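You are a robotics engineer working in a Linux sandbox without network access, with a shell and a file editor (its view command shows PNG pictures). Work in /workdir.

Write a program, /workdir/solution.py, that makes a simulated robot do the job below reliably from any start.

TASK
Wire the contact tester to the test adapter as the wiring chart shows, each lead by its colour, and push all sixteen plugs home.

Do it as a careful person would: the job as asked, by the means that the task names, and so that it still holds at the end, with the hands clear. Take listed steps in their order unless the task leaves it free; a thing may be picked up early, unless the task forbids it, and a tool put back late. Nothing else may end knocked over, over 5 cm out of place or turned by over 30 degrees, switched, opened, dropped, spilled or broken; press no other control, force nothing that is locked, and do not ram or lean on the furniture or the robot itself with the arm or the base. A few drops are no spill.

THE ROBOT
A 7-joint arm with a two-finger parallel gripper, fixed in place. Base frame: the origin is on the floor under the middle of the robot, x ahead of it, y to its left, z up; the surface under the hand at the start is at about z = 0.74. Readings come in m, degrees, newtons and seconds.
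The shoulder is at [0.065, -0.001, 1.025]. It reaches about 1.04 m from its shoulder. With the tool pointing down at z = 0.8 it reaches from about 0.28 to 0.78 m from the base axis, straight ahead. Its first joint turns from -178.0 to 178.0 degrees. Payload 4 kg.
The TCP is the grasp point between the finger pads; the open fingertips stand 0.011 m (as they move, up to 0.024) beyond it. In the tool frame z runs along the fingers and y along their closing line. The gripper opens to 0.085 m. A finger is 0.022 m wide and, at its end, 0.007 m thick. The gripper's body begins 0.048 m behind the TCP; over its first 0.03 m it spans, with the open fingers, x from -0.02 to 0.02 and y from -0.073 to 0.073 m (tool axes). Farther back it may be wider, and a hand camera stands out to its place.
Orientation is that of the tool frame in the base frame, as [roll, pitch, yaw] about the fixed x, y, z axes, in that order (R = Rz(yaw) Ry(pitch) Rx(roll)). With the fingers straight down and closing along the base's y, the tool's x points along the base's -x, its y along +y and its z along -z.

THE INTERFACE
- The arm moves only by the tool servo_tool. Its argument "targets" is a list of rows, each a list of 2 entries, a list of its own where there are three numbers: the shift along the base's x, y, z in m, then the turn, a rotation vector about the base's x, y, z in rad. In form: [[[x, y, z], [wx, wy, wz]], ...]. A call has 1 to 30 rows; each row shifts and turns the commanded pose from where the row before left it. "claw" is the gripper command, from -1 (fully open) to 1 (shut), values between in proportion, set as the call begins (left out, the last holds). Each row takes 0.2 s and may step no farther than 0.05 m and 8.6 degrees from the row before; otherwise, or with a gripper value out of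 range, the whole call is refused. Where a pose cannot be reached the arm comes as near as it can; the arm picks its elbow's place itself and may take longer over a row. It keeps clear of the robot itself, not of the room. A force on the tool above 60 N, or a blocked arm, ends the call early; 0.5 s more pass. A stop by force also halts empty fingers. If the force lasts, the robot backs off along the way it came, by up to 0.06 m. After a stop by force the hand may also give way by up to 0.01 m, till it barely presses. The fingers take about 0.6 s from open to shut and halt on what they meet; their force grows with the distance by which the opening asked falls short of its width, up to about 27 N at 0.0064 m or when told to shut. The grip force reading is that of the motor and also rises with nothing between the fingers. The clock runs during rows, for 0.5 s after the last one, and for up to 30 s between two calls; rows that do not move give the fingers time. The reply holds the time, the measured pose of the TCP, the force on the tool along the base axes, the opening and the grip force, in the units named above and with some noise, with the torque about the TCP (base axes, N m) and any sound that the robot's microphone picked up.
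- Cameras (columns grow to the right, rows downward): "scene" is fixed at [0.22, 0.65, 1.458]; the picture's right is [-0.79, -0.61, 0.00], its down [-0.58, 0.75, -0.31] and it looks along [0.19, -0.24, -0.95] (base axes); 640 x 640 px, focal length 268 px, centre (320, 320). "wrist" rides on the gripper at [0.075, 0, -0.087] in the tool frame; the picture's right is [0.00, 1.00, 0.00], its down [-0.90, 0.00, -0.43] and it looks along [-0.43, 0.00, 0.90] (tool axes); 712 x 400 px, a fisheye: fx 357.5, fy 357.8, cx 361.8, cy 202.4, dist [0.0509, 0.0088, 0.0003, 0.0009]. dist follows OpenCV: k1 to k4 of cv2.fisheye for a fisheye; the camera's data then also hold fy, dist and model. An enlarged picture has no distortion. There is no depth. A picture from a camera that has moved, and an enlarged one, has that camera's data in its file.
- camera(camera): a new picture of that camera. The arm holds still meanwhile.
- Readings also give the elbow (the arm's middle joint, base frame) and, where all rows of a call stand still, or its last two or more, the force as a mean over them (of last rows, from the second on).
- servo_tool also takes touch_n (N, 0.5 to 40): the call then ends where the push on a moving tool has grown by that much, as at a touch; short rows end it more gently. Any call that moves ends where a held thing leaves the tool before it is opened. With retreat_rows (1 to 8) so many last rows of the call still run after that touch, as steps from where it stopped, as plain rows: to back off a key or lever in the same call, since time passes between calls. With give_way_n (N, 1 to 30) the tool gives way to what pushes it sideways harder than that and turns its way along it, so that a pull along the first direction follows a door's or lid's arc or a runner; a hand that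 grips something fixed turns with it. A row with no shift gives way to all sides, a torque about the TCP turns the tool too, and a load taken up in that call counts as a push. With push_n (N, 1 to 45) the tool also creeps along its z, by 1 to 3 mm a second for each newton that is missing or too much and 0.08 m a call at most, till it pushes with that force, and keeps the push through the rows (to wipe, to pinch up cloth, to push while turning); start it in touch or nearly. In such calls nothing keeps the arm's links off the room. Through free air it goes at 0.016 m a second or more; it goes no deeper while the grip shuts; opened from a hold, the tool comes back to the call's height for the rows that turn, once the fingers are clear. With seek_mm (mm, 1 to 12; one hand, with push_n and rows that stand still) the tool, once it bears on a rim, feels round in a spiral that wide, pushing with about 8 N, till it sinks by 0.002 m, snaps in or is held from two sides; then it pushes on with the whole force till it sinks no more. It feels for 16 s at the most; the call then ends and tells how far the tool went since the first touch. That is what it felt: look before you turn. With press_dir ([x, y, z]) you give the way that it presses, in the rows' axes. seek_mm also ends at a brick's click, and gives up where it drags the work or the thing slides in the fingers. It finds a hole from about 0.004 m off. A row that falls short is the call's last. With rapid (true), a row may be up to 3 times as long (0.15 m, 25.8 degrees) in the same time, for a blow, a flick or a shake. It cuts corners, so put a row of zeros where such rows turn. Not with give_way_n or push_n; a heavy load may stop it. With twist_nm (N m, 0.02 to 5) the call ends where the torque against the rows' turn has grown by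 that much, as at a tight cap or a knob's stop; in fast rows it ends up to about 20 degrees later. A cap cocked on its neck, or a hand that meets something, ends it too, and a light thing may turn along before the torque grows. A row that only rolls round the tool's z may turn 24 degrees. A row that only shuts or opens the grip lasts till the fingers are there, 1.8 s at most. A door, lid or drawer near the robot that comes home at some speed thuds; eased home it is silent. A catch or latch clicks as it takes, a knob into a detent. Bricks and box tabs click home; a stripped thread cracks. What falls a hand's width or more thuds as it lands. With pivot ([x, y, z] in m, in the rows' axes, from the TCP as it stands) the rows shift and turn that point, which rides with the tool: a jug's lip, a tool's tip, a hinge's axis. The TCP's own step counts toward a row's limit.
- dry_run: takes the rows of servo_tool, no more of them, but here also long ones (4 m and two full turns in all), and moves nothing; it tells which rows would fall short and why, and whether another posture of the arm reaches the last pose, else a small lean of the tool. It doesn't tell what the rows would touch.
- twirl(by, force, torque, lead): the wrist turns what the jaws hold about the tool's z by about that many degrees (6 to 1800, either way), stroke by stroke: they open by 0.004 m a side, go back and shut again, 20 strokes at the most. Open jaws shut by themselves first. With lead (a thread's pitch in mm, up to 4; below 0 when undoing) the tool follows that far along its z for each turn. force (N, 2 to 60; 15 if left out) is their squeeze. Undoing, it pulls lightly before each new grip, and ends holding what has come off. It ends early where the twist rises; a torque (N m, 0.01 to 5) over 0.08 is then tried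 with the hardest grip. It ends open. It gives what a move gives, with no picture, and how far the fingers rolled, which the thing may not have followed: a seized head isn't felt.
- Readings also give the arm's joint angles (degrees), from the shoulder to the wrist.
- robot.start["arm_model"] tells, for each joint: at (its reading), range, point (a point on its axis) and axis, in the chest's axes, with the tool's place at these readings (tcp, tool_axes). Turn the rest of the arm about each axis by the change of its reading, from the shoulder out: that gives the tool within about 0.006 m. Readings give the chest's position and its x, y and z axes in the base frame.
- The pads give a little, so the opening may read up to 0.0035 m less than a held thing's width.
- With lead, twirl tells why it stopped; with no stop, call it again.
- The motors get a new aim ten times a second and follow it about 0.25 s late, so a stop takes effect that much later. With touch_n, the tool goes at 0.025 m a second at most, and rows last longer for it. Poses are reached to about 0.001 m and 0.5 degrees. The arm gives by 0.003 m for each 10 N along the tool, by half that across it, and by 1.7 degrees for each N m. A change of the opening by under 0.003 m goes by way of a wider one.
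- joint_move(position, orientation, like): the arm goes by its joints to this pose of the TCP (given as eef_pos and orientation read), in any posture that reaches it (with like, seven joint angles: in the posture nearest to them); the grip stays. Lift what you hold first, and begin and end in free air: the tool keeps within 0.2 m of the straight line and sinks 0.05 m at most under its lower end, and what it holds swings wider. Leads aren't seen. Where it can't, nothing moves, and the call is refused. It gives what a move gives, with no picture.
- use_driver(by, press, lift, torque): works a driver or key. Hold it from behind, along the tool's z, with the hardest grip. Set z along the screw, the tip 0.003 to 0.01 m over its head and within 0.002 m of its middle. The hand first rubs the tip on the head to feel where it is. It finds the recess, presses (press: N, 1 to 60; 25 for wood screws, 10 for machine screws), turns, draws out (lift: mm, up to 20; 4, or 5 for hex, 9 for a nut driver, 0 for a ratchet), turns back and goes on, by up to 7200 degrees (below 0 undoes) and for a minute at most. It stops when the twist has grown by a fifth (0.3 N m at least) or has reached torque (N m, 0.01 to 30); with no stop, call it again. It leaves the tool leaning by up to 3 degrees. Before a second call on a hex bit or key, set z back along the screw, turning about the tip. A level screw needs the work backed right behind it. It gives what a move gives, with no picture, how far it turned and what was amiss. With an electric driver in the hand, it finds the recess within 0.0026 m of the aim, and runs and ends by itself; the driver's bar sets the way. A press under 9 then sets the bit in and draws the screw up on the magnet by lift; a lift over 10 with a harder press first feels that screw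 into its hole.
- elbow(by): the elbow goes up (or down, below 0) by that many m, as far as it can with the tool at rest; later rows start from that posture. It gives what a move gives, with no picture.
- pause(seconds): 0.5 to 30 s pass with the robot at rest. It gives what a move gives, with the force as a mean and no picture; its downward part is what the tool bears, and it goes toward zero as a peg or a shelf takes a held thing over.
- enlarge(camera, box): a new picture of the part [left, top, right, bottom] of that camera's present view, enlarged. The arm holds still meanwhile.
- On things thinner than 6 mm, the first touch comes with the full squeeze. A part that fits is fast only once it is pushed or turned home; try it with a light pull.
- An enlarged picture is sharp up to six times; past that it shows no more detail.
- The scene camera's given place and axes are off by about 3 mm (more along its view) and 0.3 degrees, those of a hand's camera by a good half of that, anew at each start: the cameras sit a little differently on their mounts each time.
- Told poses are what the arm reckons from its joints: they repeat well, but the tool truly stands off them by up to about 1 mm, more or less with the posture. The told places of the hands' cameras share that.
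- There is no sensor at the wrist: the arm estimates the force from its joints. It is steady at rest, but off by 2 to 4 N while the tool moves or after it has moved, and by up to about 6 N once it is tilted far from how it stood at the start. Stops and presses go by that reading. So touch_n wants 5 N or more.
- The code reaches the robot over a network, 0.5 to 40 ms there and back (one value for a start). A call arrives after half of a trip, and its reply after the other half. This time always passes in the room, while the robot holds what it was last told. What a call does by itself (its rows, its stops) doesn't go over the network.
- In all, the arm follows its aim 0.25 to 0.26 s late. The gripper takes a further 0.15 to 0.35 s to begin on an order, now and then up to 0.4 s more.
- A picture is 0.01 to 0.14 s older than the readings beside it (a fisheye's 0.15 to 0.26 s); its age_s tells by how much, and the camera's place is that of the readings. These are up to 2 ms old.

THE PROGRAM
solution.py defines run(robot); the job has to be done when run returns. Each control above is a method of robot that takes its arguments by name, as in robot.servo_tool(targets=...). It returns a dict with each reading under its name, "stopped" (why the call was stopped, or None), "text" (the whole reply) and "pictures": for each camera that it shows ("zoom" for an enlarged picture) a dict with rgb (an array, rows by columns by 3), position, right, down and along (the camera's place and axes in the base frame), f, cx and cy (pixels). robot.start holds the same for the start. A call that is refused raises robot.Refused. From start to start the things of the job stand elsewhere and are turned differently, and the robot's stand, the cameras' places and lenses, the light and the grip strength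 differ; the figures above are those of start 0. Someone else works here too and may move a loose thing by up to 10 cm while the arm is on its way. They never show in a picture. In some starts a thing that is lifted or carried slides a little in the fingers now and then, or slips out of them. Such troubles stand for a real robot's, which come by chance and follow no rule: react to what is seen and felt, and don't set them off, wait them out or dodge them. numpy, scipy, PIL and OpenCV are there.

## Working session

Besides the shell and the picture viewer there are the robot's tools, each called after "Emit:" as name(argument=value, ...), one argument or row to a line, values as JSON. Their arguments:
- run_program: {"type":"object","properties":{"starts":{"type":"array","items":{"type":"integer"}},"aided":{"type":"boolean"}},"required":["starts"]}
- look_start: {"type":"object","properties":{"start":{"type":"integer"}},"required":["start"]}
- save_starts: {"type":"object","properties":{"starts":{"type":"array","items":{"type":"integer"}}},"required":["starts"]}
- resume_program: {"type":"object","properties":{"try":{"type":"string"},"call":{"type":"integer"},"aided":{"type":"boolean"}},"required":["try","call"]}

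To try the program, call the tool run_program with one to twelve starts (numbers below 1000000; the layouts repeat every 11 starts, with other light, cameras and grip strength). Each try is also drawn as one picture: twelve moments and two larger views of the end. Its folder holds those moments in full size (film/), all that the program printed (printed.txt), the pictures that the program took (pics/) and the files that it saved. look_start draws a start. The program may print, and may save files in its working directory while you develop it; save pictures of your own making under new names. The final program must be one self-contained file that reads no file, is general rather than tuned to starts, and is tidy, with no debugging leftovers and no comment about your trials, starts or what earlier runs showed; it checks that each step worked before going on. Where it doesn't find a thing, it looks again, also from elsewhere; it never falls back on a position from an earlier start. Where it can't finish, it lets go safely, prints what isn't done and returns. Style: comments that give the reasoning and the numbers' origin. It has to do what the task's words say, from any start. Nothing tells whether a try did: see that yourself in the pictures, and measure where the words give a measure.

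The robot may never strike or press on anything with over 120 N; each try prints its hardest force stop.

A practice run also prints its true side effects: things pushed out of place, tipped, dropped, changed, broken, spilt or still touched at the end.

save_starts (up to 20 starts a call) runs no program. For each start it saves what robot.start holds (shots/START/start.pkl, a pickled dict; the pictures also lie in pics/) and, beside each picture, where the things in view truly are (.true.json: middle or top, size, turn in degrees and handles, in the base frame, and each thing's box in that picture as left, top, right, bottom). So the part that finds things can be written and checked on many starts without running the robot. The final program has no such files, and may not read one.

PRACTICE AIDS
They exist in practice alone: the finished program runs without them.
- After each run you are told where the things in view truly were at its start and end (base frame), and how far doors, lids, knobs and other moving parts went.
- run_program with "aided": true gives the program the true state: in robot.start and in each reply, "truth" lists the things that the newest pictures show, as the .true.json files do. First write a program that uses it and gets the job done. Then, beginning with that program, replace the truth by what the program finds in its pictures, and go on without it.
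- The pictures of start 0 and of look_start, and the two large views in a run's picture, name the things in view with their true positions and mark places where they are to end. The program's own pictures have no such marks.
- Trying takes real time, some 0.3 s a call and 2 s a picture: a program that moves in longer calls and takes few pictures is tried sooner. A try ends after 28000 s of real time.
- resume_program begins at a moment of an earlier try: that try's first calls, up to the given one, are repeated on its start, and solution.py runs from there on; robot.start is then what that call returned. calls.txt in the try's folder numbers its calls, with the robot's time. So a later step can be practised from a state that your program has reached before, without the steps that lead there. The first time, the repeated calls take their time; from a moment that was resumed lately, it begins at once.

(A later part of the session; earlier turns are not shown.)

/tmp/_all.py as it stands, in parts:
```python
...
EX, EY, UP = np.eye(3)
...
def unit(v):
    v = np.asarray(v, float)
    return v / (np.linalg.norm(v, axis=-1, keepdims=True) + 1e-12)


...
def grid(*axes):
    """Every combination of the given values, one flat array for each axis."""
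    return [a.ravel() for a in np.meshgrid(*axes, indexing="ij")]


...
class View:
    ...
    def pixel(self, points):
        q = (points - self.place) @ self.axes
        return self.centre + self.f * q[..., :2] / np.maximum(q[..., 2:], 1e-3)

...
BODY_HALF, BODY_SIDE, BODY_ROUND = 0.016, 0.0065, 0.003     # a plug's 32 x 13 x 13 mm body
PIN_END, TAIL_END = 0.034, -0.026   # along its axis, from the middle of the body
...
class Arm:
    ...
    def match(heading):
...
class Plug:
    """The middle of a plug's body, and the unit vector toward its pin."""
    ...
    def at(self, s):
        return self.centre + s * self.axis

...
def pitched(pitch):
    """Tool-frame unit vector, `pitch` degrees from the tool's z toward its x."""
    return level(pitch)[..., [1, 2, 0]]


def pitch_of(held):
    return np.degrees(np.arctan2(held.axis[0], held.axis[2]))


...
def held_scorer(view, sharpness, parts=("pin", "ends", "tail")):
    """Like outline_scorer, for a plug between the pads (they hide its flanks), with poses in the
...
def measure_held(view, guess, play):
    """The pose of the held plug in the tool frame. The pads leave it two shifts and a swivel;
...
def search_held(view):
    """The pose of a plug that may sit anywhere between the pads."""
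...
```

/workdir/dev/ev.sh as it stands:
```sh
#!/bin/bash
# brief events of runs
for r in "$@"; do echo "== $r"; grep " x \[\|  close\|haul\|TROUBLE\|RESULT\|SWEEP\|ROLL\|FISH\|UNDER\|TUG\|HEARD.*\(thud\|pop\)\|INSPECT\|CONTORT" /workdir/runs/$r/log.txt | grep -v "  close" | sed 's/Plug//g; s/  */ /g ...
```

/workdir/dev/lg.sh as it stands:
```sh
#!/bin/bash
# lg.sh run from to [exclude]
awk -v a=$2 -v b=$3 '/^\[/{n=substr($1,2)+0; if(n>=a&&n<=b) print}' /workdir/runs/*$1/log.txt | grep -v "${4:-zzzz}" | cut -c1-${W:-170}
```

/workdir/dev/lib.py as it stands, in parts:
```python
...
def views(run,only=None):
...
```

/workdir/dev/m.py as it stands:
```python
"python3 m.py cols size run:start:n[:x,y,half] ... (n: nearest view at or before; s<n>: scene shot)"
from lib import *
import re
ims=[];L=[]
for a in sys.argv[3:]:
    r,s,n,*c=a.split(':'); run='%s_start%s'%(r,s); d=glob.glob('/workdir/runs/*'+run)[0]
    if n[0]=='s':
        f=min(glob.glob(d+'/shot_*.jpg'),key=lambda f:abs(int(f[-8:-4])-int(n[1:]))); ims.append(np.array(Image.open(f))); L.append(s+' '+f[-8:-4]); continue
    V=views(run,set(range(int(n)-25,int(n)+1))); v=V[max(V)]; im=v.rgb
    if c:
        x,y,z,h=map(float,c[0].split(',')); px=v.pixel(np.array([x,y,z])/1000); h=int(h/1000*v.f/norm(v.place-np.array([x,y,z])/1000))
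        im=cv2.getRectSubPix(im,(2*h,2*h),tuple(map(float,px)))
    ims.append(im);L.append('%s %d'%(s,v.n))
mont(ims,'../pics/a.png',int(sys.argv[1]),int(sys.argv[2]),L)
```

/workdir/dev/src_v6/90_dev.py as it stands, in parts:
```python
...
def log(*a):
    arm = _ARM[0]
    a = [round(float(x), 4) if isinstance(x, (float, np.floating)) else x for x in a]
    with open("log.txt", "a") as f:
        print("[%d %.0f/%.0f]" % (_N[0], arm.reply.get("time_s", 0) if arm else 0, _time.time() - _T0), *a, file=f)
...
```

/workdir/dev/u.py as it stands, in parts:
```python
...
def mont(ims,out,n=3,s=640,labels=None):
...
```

View /workdir/pics/a.png

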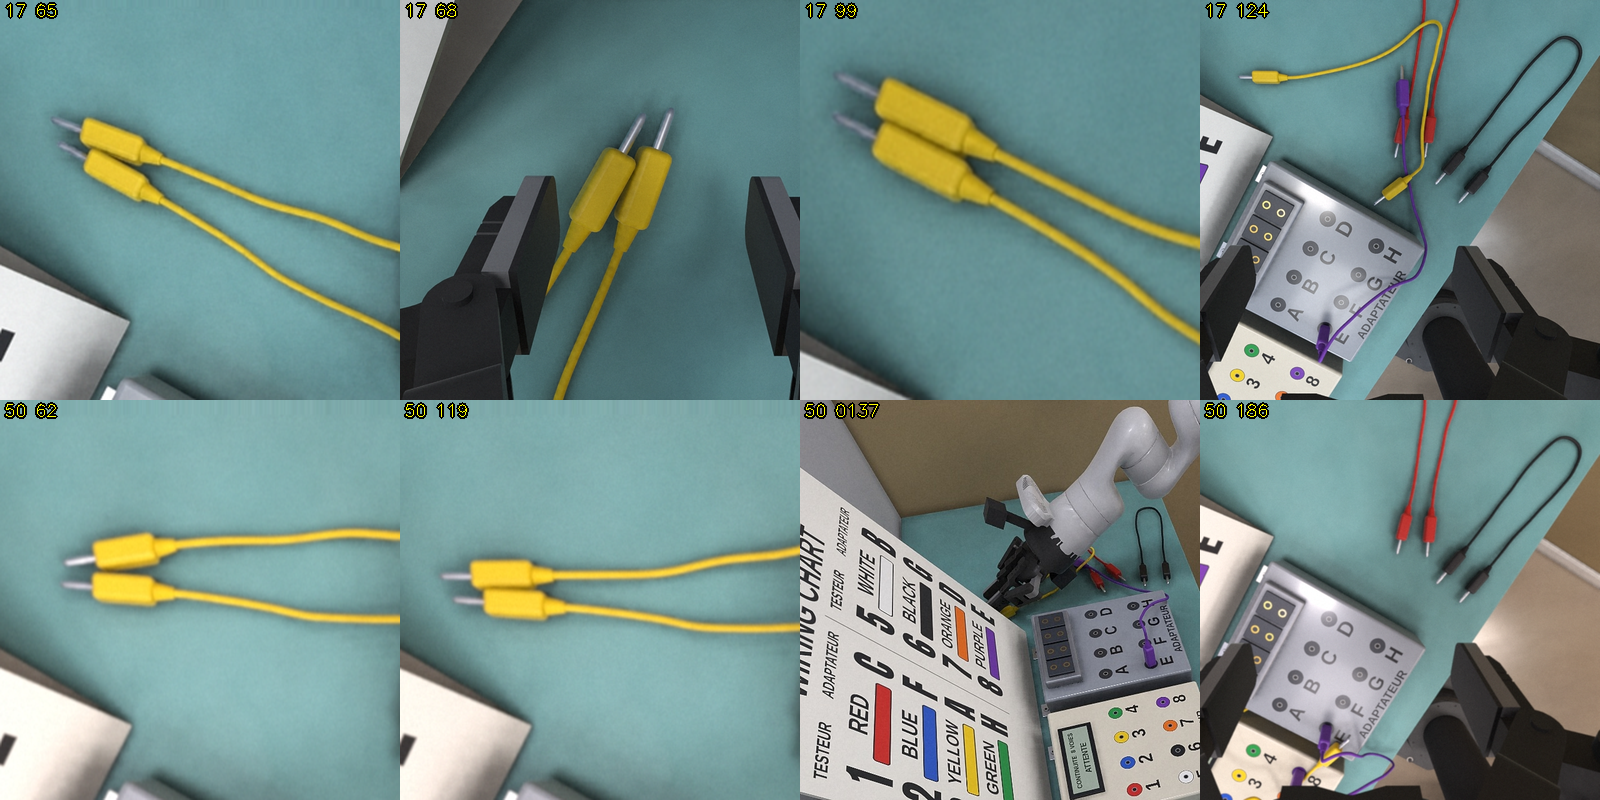

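```bash
cd /workdir/dev; grep -h "^\[18[37] \|^\[22[26] " ../runs/028_start{6,28}/log.txt | grep "grasp\|sharp" | cut -c1-150; grep -h haul ../runs/028_start{6,28}/log.txt | cut -c1-90;  W=110 ./ev.sh 028_start{10,32,43,54,5,16} | grep -v "RESULT"
```

```text
[183 441/718]   sharp Plug([456.4  56.1  13.4] h-11 up-23 s0.92) Plug([456.3  57.    9.1] h-13 up-13 s0.72)
[183 441/718]   grasp Plug([456.3  57.    9.1] h-13 up-13 s0.92) pitch 45 skew -15 lean 0 lift 0.0 ease 0.8321 cost 3.4327
[222 536/850]   sharp Plug([444.2  29.7  17.2] h-30 up-28 s0.92) Plug([443.7  29.7  19.2] h-30 up-25 s0.74)
[222 536/850]   grasp Plug([443.7  29.7  19.2] h-30 up-25 s0.92) pitch 90 skew 0 lean 20 lift 0.0 ease 1.0 cost 3.5333
[187 454/758]   grasp Plug([419.3 100.5   6.5] h64 up0 s0.92) pitch 75 skew 0 lean 0 lift 0.0 ease 0.1285 cost 3.1645
[226 548/898]   grasp Plug([418.7 102.1   6.5] h62 up0 s0.93) pitch 75 skew 0 lean 0 lift 0.0 ease 0.11 cost 3.2201
[26 49/64]   haul [0.615  0.0713 0.    ] [0.47 0.04 0.  ] 0.47 0.035 [ 0.8138  0.4698 -0.3
[149 365/609]   haul [0.5083 0.0101 0.    ] [0.47 0.05 0.  ] 0.47 0.1557 [ 0.75   0.433 -0
[190 462/732]   haul [0.4563 0.057  0.    ] [0.45 0.01 0.  ] 0.47 0.8419 [ 0.9077  0.2432 
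[26 50/71]   haul [0.6154 0.0702 0.    ] [0.47 0.04 0.  ] 0.47 0.0177 [ 0.8138  0.4698 -0.
[154 379/651]   haul [0.4004 0.0955 0.    ] [0.45 0.04 0.  ] 0.47 0.4742 [ 0.75   0.433 -0
[194 473/774]   haul [0.4193 0.1005 0.    ] [0.45 0.04 0.  ] 0.47 0.5534 [ 0.75   0.433 -0
== 028_start10
[12 17] blue x [([-93. 62.8 6.5] h-11 up0 s0.88), ([-104.7 23.4 6.5] h-4 up0 s0.86)]
[24 43] haul [-0.259 0.095 0. ]
[66 127] blue x [([-136.5 61.8 6.5] h129 up0 s0.87), ([ 21. -2.3 126.3] h4 up-46 s0.65)]
[106 237] white x []
[110 241] white x [([-117.5 147.3 6.5] h22 up0 s0.83)]
[110 241] ROLL 0.037 skew 0 tilt -16 lean 20 lead -0.002 4.180
[119 272] white x [([-116.1 145.9 6.5] h22 up0 s0.91), ([-139.2 161.2 6.5] h51 up0 s0.90)]
[119 272] SWEEP [ 0.367 -0.930 -0. ] 0.04 105.0 30 -30 -0.04 0.024 2.4 2853
[128 302] white x [([-95.1 98.2 6.5] h16 up0 s0.80), ([-108.8 112.9 6.5] h37 up0 s0.79), ([-33. 70.3 43.4] h88
[135 318] TROUBLE the fingers don't hold the plug's body
[143 335] white x [([-112.6 123.1 12.5] h38 up-0 s0.92), ([-96.8 104.9 6.5] h12 up0 s0.90)]
[143 335] ROLL 0.030 skew 0 tilt -16 lean -10 lead -0.002 3.680
[152 362] white x [([-127.2 142.8 6.5] h45 up0 s0.94), ([-106. 108.8 6.5] h3 up0 s0.94), ([-32.8 67.1 44.7] h8
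[166 402] haul [-0.106 0.108 0. ]
[196 465] white x [([-132. 24. 6.5] h110 up0 s0.86)]
== 028_start32
[12 18] blue x [([-92.1 61.1 6.5] h-11 up0 s0.88), ([-104.3 21.7 6.5] h-5 up0 s0.87)]
[24 45] haul [-0.259 0.092 0. ]
[56 118] blue x [([-127.9 59.1 6.5] h126 up0 s0.91)]
[96 230] white x []
[100 235] white x [([-115.3 150. 6.5] h30 up0 s0.89)]
[106 249] haul [-0.115 0.11 0. ]
[118 295] haul [-0.13 0.03 0. ]
[147 356] white x [([-125.8 8.7 6.5] h141 up0 s0.94)]
== 028_start43
[11 16] blue x [([-93.3 63.1 6.5] h-10 up0 s0.90), ([-105. 23.6 6.5] h-5 up0 s0.89)]
[23 43] haul [-0.260 0.092 0. ]
[55 114] blue x [([-128.6 57.2 6.5] h127 up0 s0.85)]
[95 225] white x []
[99 230] white x [([-119.1 146.6 6.5] h25 up0 s0.80)]
[99 230] ROLL 0.031 skew 0 tilt -16 lean 20 lead -0.002 4.180
[109 258] white x [([-119.5 145.3 11.5] h25 up0 s0.91), ([-140.3 157.5 11.5] h59 up-18 s0.88), ([-32.7 -96. 44
[118 277] TROUBLE the fingers don't hold the plug's body
[126 292] white x [([-117.5 143.8 6.5] h23 up0 s0.59)]
[133 306] TROUBLE the fingers don't hold the plug's body
[141 321] white x []
[145 325] white x [([-125.8 158.2 6.5] h31 up0 s0.75)]
[145 325] ROLL 0.028 skew 0 tilt -16 lean 30 lead -0.002 4.680
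[156 358] white x [([-127.4 160. 6.5] h32 up0 s0.89), ([-146.8 170.8 6.5] h54 up0 s0.85)]
[156 358] ROLL 0.029 skew 0 tilt -16 lean -30 lead -0.002 4.680
[165 385] white x [([-163.6 182.6 6.5] h61 up0 s0.91), ([-135.6 162.1 6.5] h21 up0 s0.91)]
[178 424] haul [-0.294 0.100 0. ]
[230 523] TROUBLE no plug stands in socket 5
[237 537] white x [([-128.5 68.4 6.5] h110 up0 s0.94)]
[243 550] haul [-0.128 0.068 0. ]
[260 602] haul [-0.13 0.03 0. ]
[295 679] white x [([-112.3 30.3 6.5] h-171 up0 s0.88)]
[295 679] ROLL 0.029 skew 0 tilt 0 lean 20 lead -0.002 1.513
== 028_start54
[12 18] blue x [([-92.4 62.8 6.5] h-11 up0 s0.93), ([-104.3 23.4 6.5] h-4 up0 s0.91)]
[24 44] haul [-0.259 0.094 0. ]
[67 148] blue x [([-131.5 78.2 6.5] h121 up0 s0.91), ([ 23.7 -3.6 124. ] h0 up-42 s0.66)]
[107 258] white x []
[111 263] white x [([-116.5 144. 6.5] h28 up0 s0.89)]
[111 263] ROLL 0.031 skew 0 tilt -16 lean 20 lead -0.002 4.180
[122 294] white x [([-137.4 159.2 6.5] h58 up0 s0.94), ([-115.3 145.9 6.5] h28 up0 s0.94)]
[122 294] ROLL 0.037 skew 0 tilt -16 lean 20 lead 0.0 4.666
[131 321] white x [([-137.4 158.7 6.5] h58 up0 s0.94), ([-115.1 144.1 6.5] h28 up0 s0.94)]
[148 362] haul [-0.264 0.063 0. ]
[180 436] white x [([-121.8 68. 6.5] h109 up0 s0.93)]
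== 028_start5
[12 17] purple x [([447.5 115.1 6.5] h173 up0 s0.93), ([443.6 75.2 6.5] h173 up0 s0.93)]
[12 17] SWEEP [-0.117 -0.993 0. ] 0.04 165.0 15 0 -0.04 0.013 -2.95 4405
[23 49] purple x [([448.4 115. 6.5] h173 up0 s0.93), ([438.2 27.8 6.5] h-178 up0 s0.92)]
[36 80] haul [0.448 0.11 0. ]
[70 157] purple x [([430.5 55.2 6.5] h61 up0 s0.92)]
[110 261] yellow x [([438.3 182.4 6.5] h180 up0 s0.96), ([440. 216.4 13.2] h-166 up14 s0.74)]
[114 269] yellow x []
[118 273] yellow x []
[122 278] yellow x []
[126 282] yellow x [([438. 183.3 6.5] h179 up0 s0.88), ([437.8 223.3 6.5] h180 up0 s0.87)]
[130 290] yellow x []
[130 290] SWEEP [-0.001 -1. 0. ] 0.04 0.0 35 10 -0.04 0.013 -1.616 782
[140 315] yellow x [([436.7 133.1 6.5] h-169 up0 s0.93), ([438.8 215.1 15.8] h-175 up3 s0.86)]
[140 315] ROLL 0.029 skew 0 tilt 0 lean -20 lead -0.002 101.513
[140 315] SWEEP [ 0.187 -0.982 0. ] 0.04 0.0 25 0 -0.04 0.013 -2.45 1917
[149 340] yellow x [([444.1 91.3 6.5] h-163 up0 s0.92), ([439.5 209.8 20.5] h-175 up2 s0.66)]
[162 372] haul [0.439 0.11 0. ]
[195 446] yellow x [([441.6 55.1 6.5] h49 up0 s0.94)]
== 028_start16
[12 16] purple x [([447.6 111.8 6.5] h174 up0 s0.91), ([443.6 72.1 6.5] h174 up0 s0.91)]
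[12 16] SWEEP [-0.104 -0.994 0. ] 0.04 165.0 15 0 -0.04 0.013 -2.95 4289
[24 51] purple x [([448. 111.8 6.5] h174 up0 s0.91), ([438.7 27.4 6.5] h-179 up0 s0.91)]
[37 82] haul [0.448 0.11 0. ]
[71 157] purple x [([428.3 56.8 6.5] h61 up0 s0.91)]
[111 263] yellow x [([438. 180.1 6.5] h180 up0 s0.95), ([438.1 219.5 6.5] h-179 up0 s0.94)]
[116 272] yellow x []
[120 276] yellow x []
[124 281] yellow x []
[128 285] yellow x [([438.1 219.1 6.5] h179 up0 s0.94), ([438.4 179.3 6.5] h179 up0 s0.93)]
[134 296] yellow x []
[134 296] SWEEP [-0.010 -0.999 0. ] 0.04 0.0 35 10 -0.04 0.013 -1.616 807
[144 323] yellow x [([437.6 219.4 6.5] h180 up0 s0.95), ([436.7 130.2 6.5] h-170 up0 s0.93)]
[144 323] SWEEP [ 0.179 -0.983 0. ] 0.04 0.0 25 0 -0.04 0.013 -2.45 1945
[153 348] yellow x [([445.4 84.1 6.5] h-160 up0 s0.92), ([438.9 213.5 12. ] h-177 up-0 s0.90)]
[166 381] haul [0.438 0.11 0. ]
[199 456] yellow x [([442. 54.2 6.5] h48 up0 s0.92)]
```

```bash
cd /workdir/dev; W=150 ./lg.sh 028_start43 168 237 "survey\|sharp"; python3 m.py 4 400 028:43:178 028:43:196 028:43:208 028:43:222 028:43:s231 028:43:237 028:43:99 028:43:295
```

```text
[171 399/620]   gripped 0.0137 [-0.0011 -0.      0.0002] [-2.1944  1.3722 -0.48  ] [ 91.4  74.4  29.5  49.3  19.3  33.4 -72.8] 43.1
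[171 399/620]   swivel 0.033 2.3535 45.0014
[175 422/652]   swivelled [-1.4913 -0.7295 -0.1744] [-3.1846 -0.767   0.5   ] 10.2486 0.0132
[178 424/658]   held [-6.6  1.6 22. ] 4.0 0.28 moved [-2.8  0.5 -2.2] -6.2 0.0132 guess -0.0075 0.0 0.0246 10.2486
[178 424/658]   haul [-0.2942  0.1009  0.    ] [-0.13  0.03  0.  ] 0.47 0.6186 [-0.8138  0.4698 -0.342 ]
[185 465/707]   stance 5 -25.0 1.0 0.0008
[190 475/723]   held [ 0.4  0.8 32.3] 13.7 0.49 moved [ 9.9 -0.3  7.3] 3.5 0.0129 guess -0.0075 0.0 0.0246 10.2486
[190 475/723]   ring [-0.2 -0.  -0. ]
[194 481/731]   peck [-0.4  0.4  0. ] [-0.1  0.  -6.3] [-0.4 -0.2  1.4] True
[199 486/739]   peck [-0.2  0.4  0. ] [-0.5  0.2 -0.7] [-0.6 -0.1  1.3] True
[204 491/746]   peck [ 0.4 -0.2  0. ] [-0.6  0.8 -0.7] [-0.1 -1.3 -0.1] True
[209 496/754]   peck [0.  0.2 0. ] [ 0.4  0.3 -0.8] [-1.1  0.   0.1] True
[214 501/762]   peck [ 0.2 -0.2  0. ] [-1.4  0.4 -1.2] [-0.5 -1.1 -0.2] True
[219 506/770]   peck [-0.3  0.   0. ] [-1.3  0.8 -1.8] [-0.4  0.  -0.4] True
[224 511/778]   peck [ 0.4 -0.3  0. ] [-0.4  1.4 -5.5] [-0.3  0.   0.6] True
[225 514/781]   push -7.5 [ 1.1 -1.5  3. ]  True 0.0132 43.8
[230 523/789]   press [ -1.5   1.3 -19.3] [-0.7 -1.1  0.3]  False 0.0095
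[230 523/789] TROUBLE no plug stands in socket 5
[237 537/800] white x [Plug([-128.5   68.4    6.5] h110 up0 s0.94)]
[237 537/803]   grasp Plug([-128.5   68.4    6.5] h110 up0 s0.94) pitch 75 skew 0 lean 0 lift 0.0 ease 1.0 cost 0.75Traceback (most recent call last):
  File "/workdir/dev/m.py", line 9, in <module>
    V=views(run,set(range(int(n)-25,int(n)+1))); v=V[max(V)]; im=v.rgb
                                                     ~~~^^^
ValueError: max() iterable argument is empty
```

View /workdir/pics/a.png

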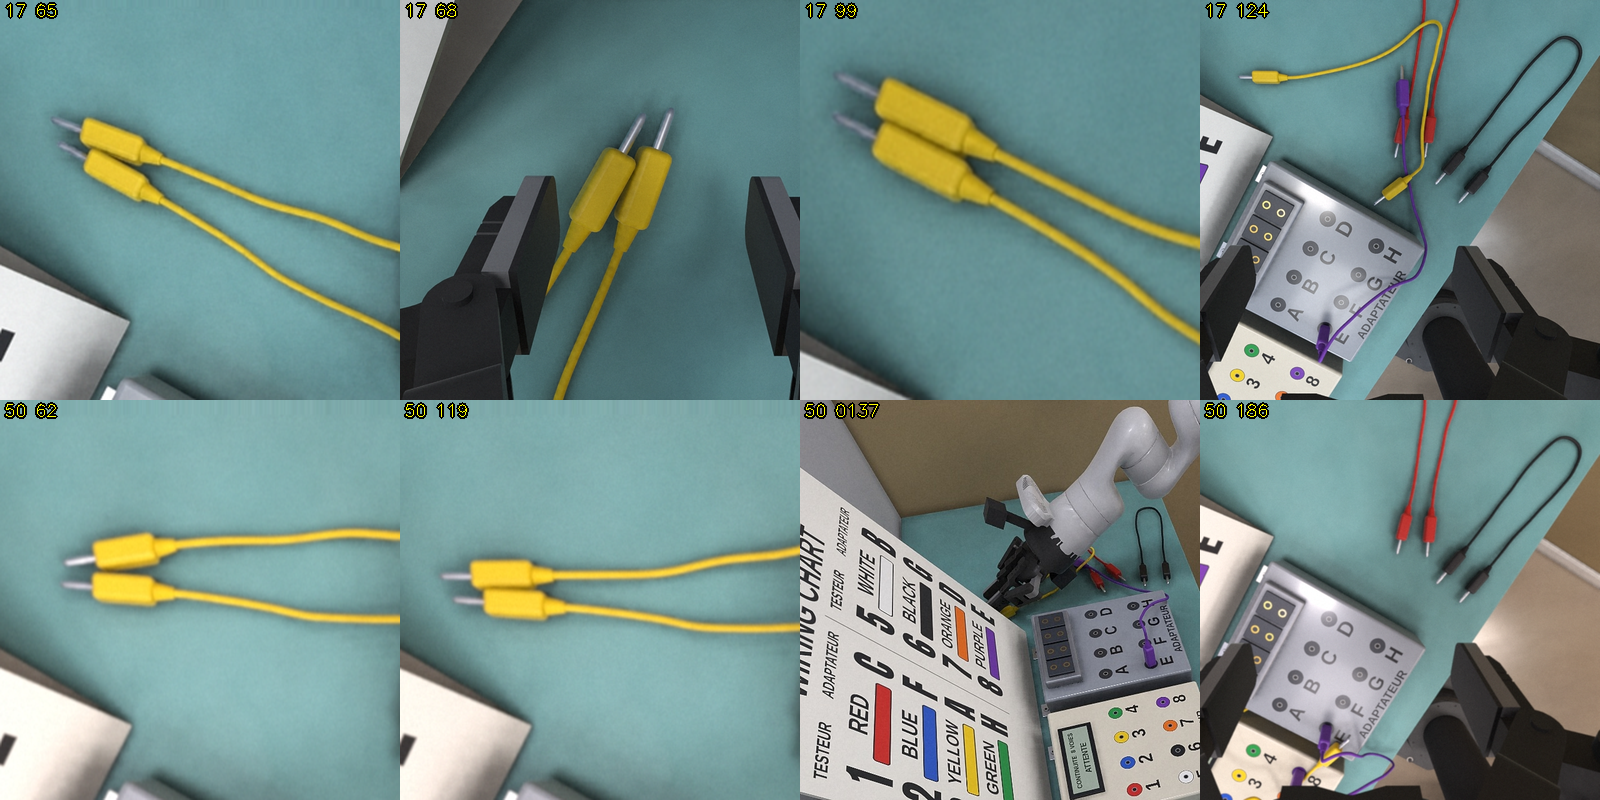

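```bash
cd /workdir/dev; python3 m.py 4 380 028:43:178 028:43:190 028:43:237 028:43:295
```

```text
(no output)
```

View /workdir/pics/a.png

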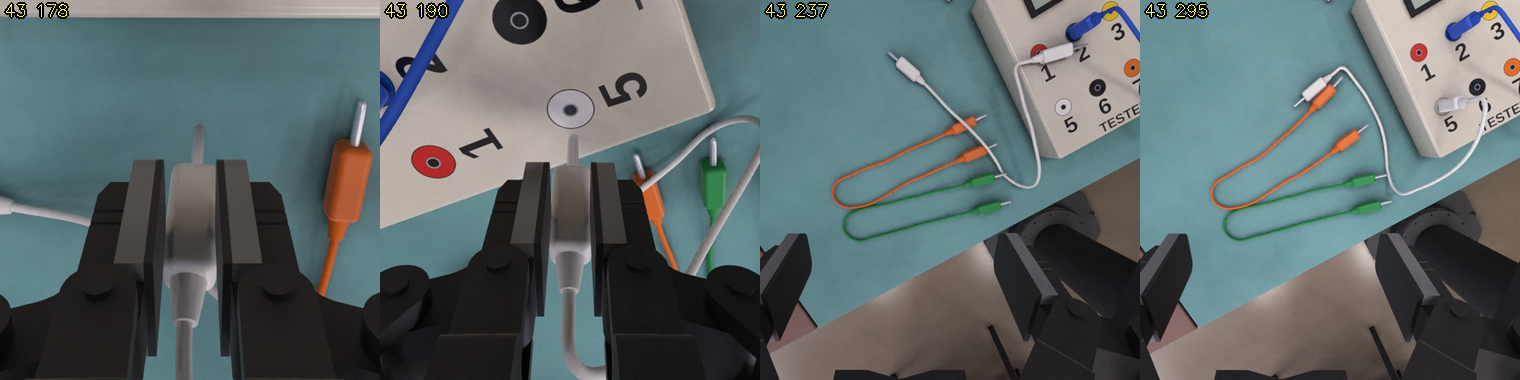

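```bash
cd /workdir/dev; cat > t26.py <<'EOF'
from lib import *
V=views('028_start43',{178,190}); ims=[]
def draw(im,v,h,col):
    p,R=v.tool
    for s in (PIN_END,BODY_HALF,-BODY_HALF,TAIL_END):
        cv2.circle(im,tuple(int(x) for x in v.pixel(p+R@h.at(s))),3,col,-1)
for n,v in V.items():
    im=v.rgb.copy(); h=search_held(v); print(n,h.centre*1000,pitch_of(h),h.axis[1],h.score); draw(im,v,h,(255,0,0))
    x,y,z,pitch,yaw=grid(np.arange(-0.02,0.02,0.001),[-.0006,0,.0006],np.arange(0.0,0.034,0.003),np.arange(-30,60,5.),[-.08,-.04,0,.04,.08])
    c=np.column_stack([x,y,z]); a=unit(pitched(pitch)+yaw[:,None]*EY); sc=held_scorer(v,.0004)
    s=np.concatenate([sc(c[k:k+9000],a[k:k+9000],0) for k in range(0,len(c),9000)])
    H=sorted([measure_held(v,Plug(c[i],a[i]),.6) for i in np.argsort(-s)[:6]],key=score_of)
    for h in H[-3:]: print('   ',h.centre*1000,pitch_of(h),h.axis[1],h.score)
    draw(im,v,H[-1],(0,255,0)); ims.append(im[140:,100:540])
mont(ims,'../pics/a.png',2,600,['178','190'])
EOF
python3 t26.py; grep "fingers\|  held" ../runs/028_start43/log.txt | cut -c1-130
```

```text
178 [-16.2238  -0.233   31.7577] 77.35 0.011999136093288804 0.30916217429340137
    [-12.1954  -0.0434   0.3407] -32.5 -0.07552886482836728 0.41817033867349235
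    [-17.6802   0.2877   6.9508] -33.025 -0.09629562574710382 0.4190787427828526
    [-12.6526   0.2428   0.2813] -31.599999999999994 -0.06262207298260906 0.42031363566413493
190 [ 0.3669  0.7964 32.3244] 13.700000000000001 -0.032982046162433824 0.4873826603608839
    [20.4926  0.0756 32.1468] -21.425000000000004 -0.028955891768047654 0.5951828637030827
    [20.2566 -0.6538 33.0679] -21.65 0.020963430478642273 0.6001157173794257
    [20.1513 -0.6638 33.2983] -21.6 0.020995371030954262 0.6026113861413781
[7 12/17] fingers [ 0.0734 -0.001  -0.0871] [ 0.0754  0.0009 -0.0883] 0.6468
[23 43/61]   held [-7.4 -0.3 22.7] 16.1 0.67 moved [-1.2 -0.3 -2.2] 3.9 0.0129 guess -0.004 0.0 0.0244 12.2085
[36 88/126]   held [-7.4 -0.3 22.8] 15.9 0.81 moved [-0.2 -0.1  0.1] -0.2 0.0132 guess -0.0074 -0.0003 0.0227 16.0835
[71 167/221]   held [-7.  -0.2 24.1] 11.8 0.69 moved [-1.3 -0.  -0.9] 1.7 0.0129 guess -0.0048 -0.0 0.0248 10.1718
[76 199/266]   held [-6.8 -0.3 23.7] 11.7 0.84 moved [ 0.2 -0.2 -0.3] -0.1 0.0129 guess -0.007 -0.0002 0.0241 11.8218
[118 277/349] TROUBLE the fingers don't hold the plug's body
[133 306/376] TROUBLE the fingers don't hold the plug's body
[178 424/658]   held [-6.6  1.6 22. ] 4.0 0.28 moved [-2.8  0.5 -2.2] -6.2 0.0132 guess -0.0075 0.0 0.0246 10.2486
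[190 475/723]   held [ 0.4  0.8 32.3] 13.7 0.49 moved [ 9.9 -0.3  7.3] 3.5 0.0129 guess -0.0075 0.0 0.0246 10.2486
[260 602/895]   held [-5.5 -0.2 20.8] 13.6 0.53 moved [-0.4 -0.1 -1.9] -1.2 0.0129 guess -0.0059 0.0 0.0228 14.8128
[276 653/981]   held [-5.6 -0.2 20.8] 13.6 0.63 moved [-0.1 -0.  -0.1] 0.0 0.0129 guess -0.0055 -0.0002 0.0208 13.6128
```

View /workdir/pics/a.png

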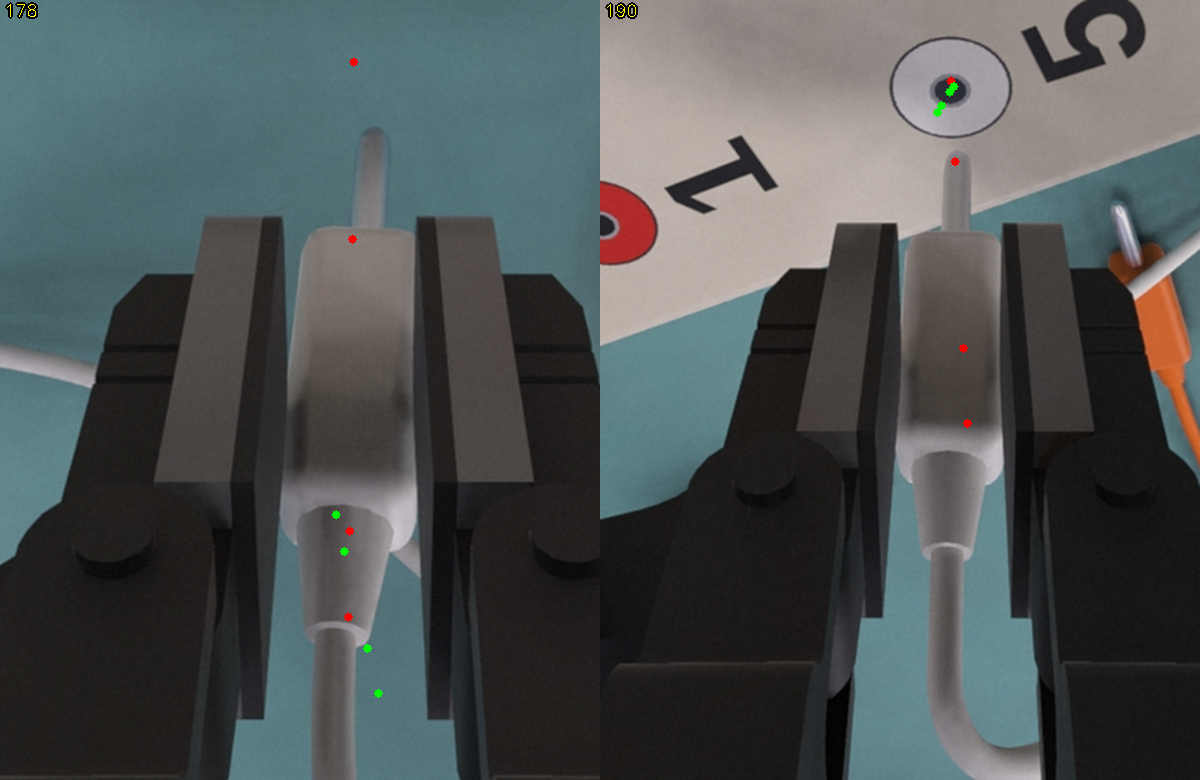

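```bash
cd /workdir/dev; cat > t27.py <<'EOF'
import glob,re,numpy as np
for f in sorted(glob.glob('/workdir/runs/02[3-8]*/log.txt')):
    L=open(f).read().splitlines()
    for i,l in enumerate(L):
        m=re.match(r'\[(\d+) \S+\s+held \[(.*?)\] (\S+) (\S+) moved \[(.*?)\] (\S+)',l)
        if m:
            mv=np.array(m[5].split(),float); s=float(m[4])
            if (abs(mv[0])>4 and s<.62) or s<.46:
                nxt=[x for x in L[i+1:i+14]]; k=next((j for j,x in enumerate(nxt) if 'push' in x or 'held' in x or 'TROUBLE' in x),0)
                print(f[14:-8],m[1],m[2],m[3],s,'moved',mv,m[6],'| pecks',sum('peck' in x for x in nxt[:k]),re.sub(' +',' ',nxt[k].split(']',1)[1])[:50] if nxt else '')
EOF
python3 t27.py
```

```text
023_start22 252 -11.3  -1.    4.6 122.1 0.41 moved [ 18.2  -0.1 -72.3] 111.9 | pecks 0  held [-12. -0.5 32.8] 87.2 0.67 moved [ 22.6 -0.2
023_start22 268 -19.9   0.4  34.8 6.9 0.37 moved [-5.  -0.5 -1.8] -1.0 | pecks 0  held [-11.9 0.2 29.9] 35.2 0.68 moved [ 18.5 0.2 
023_start22 298 -17.3  -0.2  14.3 121.4 0.43 moved [ 21.5  -0.5 -71. ] 112.2 | pecks 0  held [-7.1 0. 21.8] 29.3 0.65 moved [ 19.4 -0.6 -
023_start22 313 -7.9 -0.1 28.7 2.0 0.5 moved [-5.   0.2  7.1] -9.2 | pecks 0  held [-12.8 -1.1 32. ] 97.6 0.65 moved [ 27.7 -0.
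023_start26 582 -18.3   0.5  31.6 83.5 0.58 moved [ 25.8  -0.2 -26.7] 73.3 | pecks 0  held [-17.3 0.1 28.2] 2.6 0.5 moved [-0.2 -0.4 -6
023_start27 700  9.1 -0.3 15.3 34.2 0.53 moved [ 22.7  -0.7 -10.9] 22.0 | pecks 0  held [-8.4 0.1 31.6] 16.7 0.49 moved [-12.1 -0.1 
023_start27 706 -8.4  0.1 31.6 16.7 0.49 moved [-12.1  -0.1  14.8] 6.6 | pecks 0  held [10. -0. 19.8] -7.0 0.53 moved [ 4.4 -0.1 -1
023_start27 709 10.  -0.  19.8 -7.0 0.53 moved [  4.4  -0.1 -10.7] -23.7 | pecks 0  held [-1.4 -0.1 24.5] 36.8 0.52 moved [-0.8 -0.5 
023_start30 263  9.3 -0.5 12.8 62.7 0.29 moved [ 43.6  -0.7 -33.4] 56.1 | pecks 0  held [-11. -0. 26.1] 11.2 0.72 moved [-0.3 -0.1 -
023_start31 550 -15.2   0.   32.6 55.3 0.53 moved [14.2  0.2 -5.4] 44.5 | pecks 2  push -18.2 [-0.2 1.6 2.3] snap True 0.0128 42.8
024_start37 266 20.1 -0.  22.8 -1.5 0.44 moved [18.4 -0.4  0.5] -10.5 | pecks 0  held [19.8 -0.4 21.5] -1.7 0.5 moved [18. -0.7 -0
024_start37 272 19.8 -0.4 21.5 -1.7 0.5 moved [18.  -0.7 -0.8] -10.7 | pecks 1  held [20.5 0.1 21.6] -1.5 0.63 moved [0.8 0.2 0.1
024_start38 415 4.2 0.2 3.8 57.5 0.52 moved [ 31.6  -0.1 -35.1] 49.5 | pecks 0  held [19.7 0.2 23.3] -2.0 0.49 moved [-13.6 -0.3 
024_start38 421 19.7  0.2 23.3 -2.0 0.49 moved [-13.6  -0.3  34. ] -57.3 | pecks 0  held [20.3 0.7 21.6] -2.0 0.61 moved [ 0.6 -0.3 -
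024_start38 472 -13.4  -0.7  31.7 -17.7 0.54 moved [-25.9   0.   11.3] -30.9 | pecks 0  TROUBLE the plug has to be put down and taken ane
025_start39 854  3.7  0.1 16.5 48.8 0.43 moved [ 19.4   0.6 -13.9] 22.9 | pecks 2  push -18.1 [-5.2 -5.2 21.8] snap False 0.0128 39.
025_start44 467 -15.9   0.5  30.5 72.8 0.6 moved [ 17.3   0.5 -12.1] 64.2 | pecks 2  push -18.8 [-0.8 0.4 2.4] snap True 0.0127 36.9
025_start53 557 -18.1   0.1   6.3 127.2 0.59 moved [ 10.9   0.4 -74.8] 109.7 | pecks 2  push -18.7 [-2. -0.8 -0.4] snap True 0.0127 22.0
028_start43 178 -6.6  1.6 22.  4.0 0.28 moved [-2.8  0.5 -2.2] -6.2 | pecks 0  held [ 0.4 0.8 32.3] 13.7 0.49 moved [ 9.9 -0.3 7
028_start43 190  0.4  0.8 32.3 13.7 0.49 moved [ 9.9 -0.3  7.3] 3.5 | pecks 7  push -7.5 [ 1.1 -1.5 3. ] True 0.0132 43.8
```

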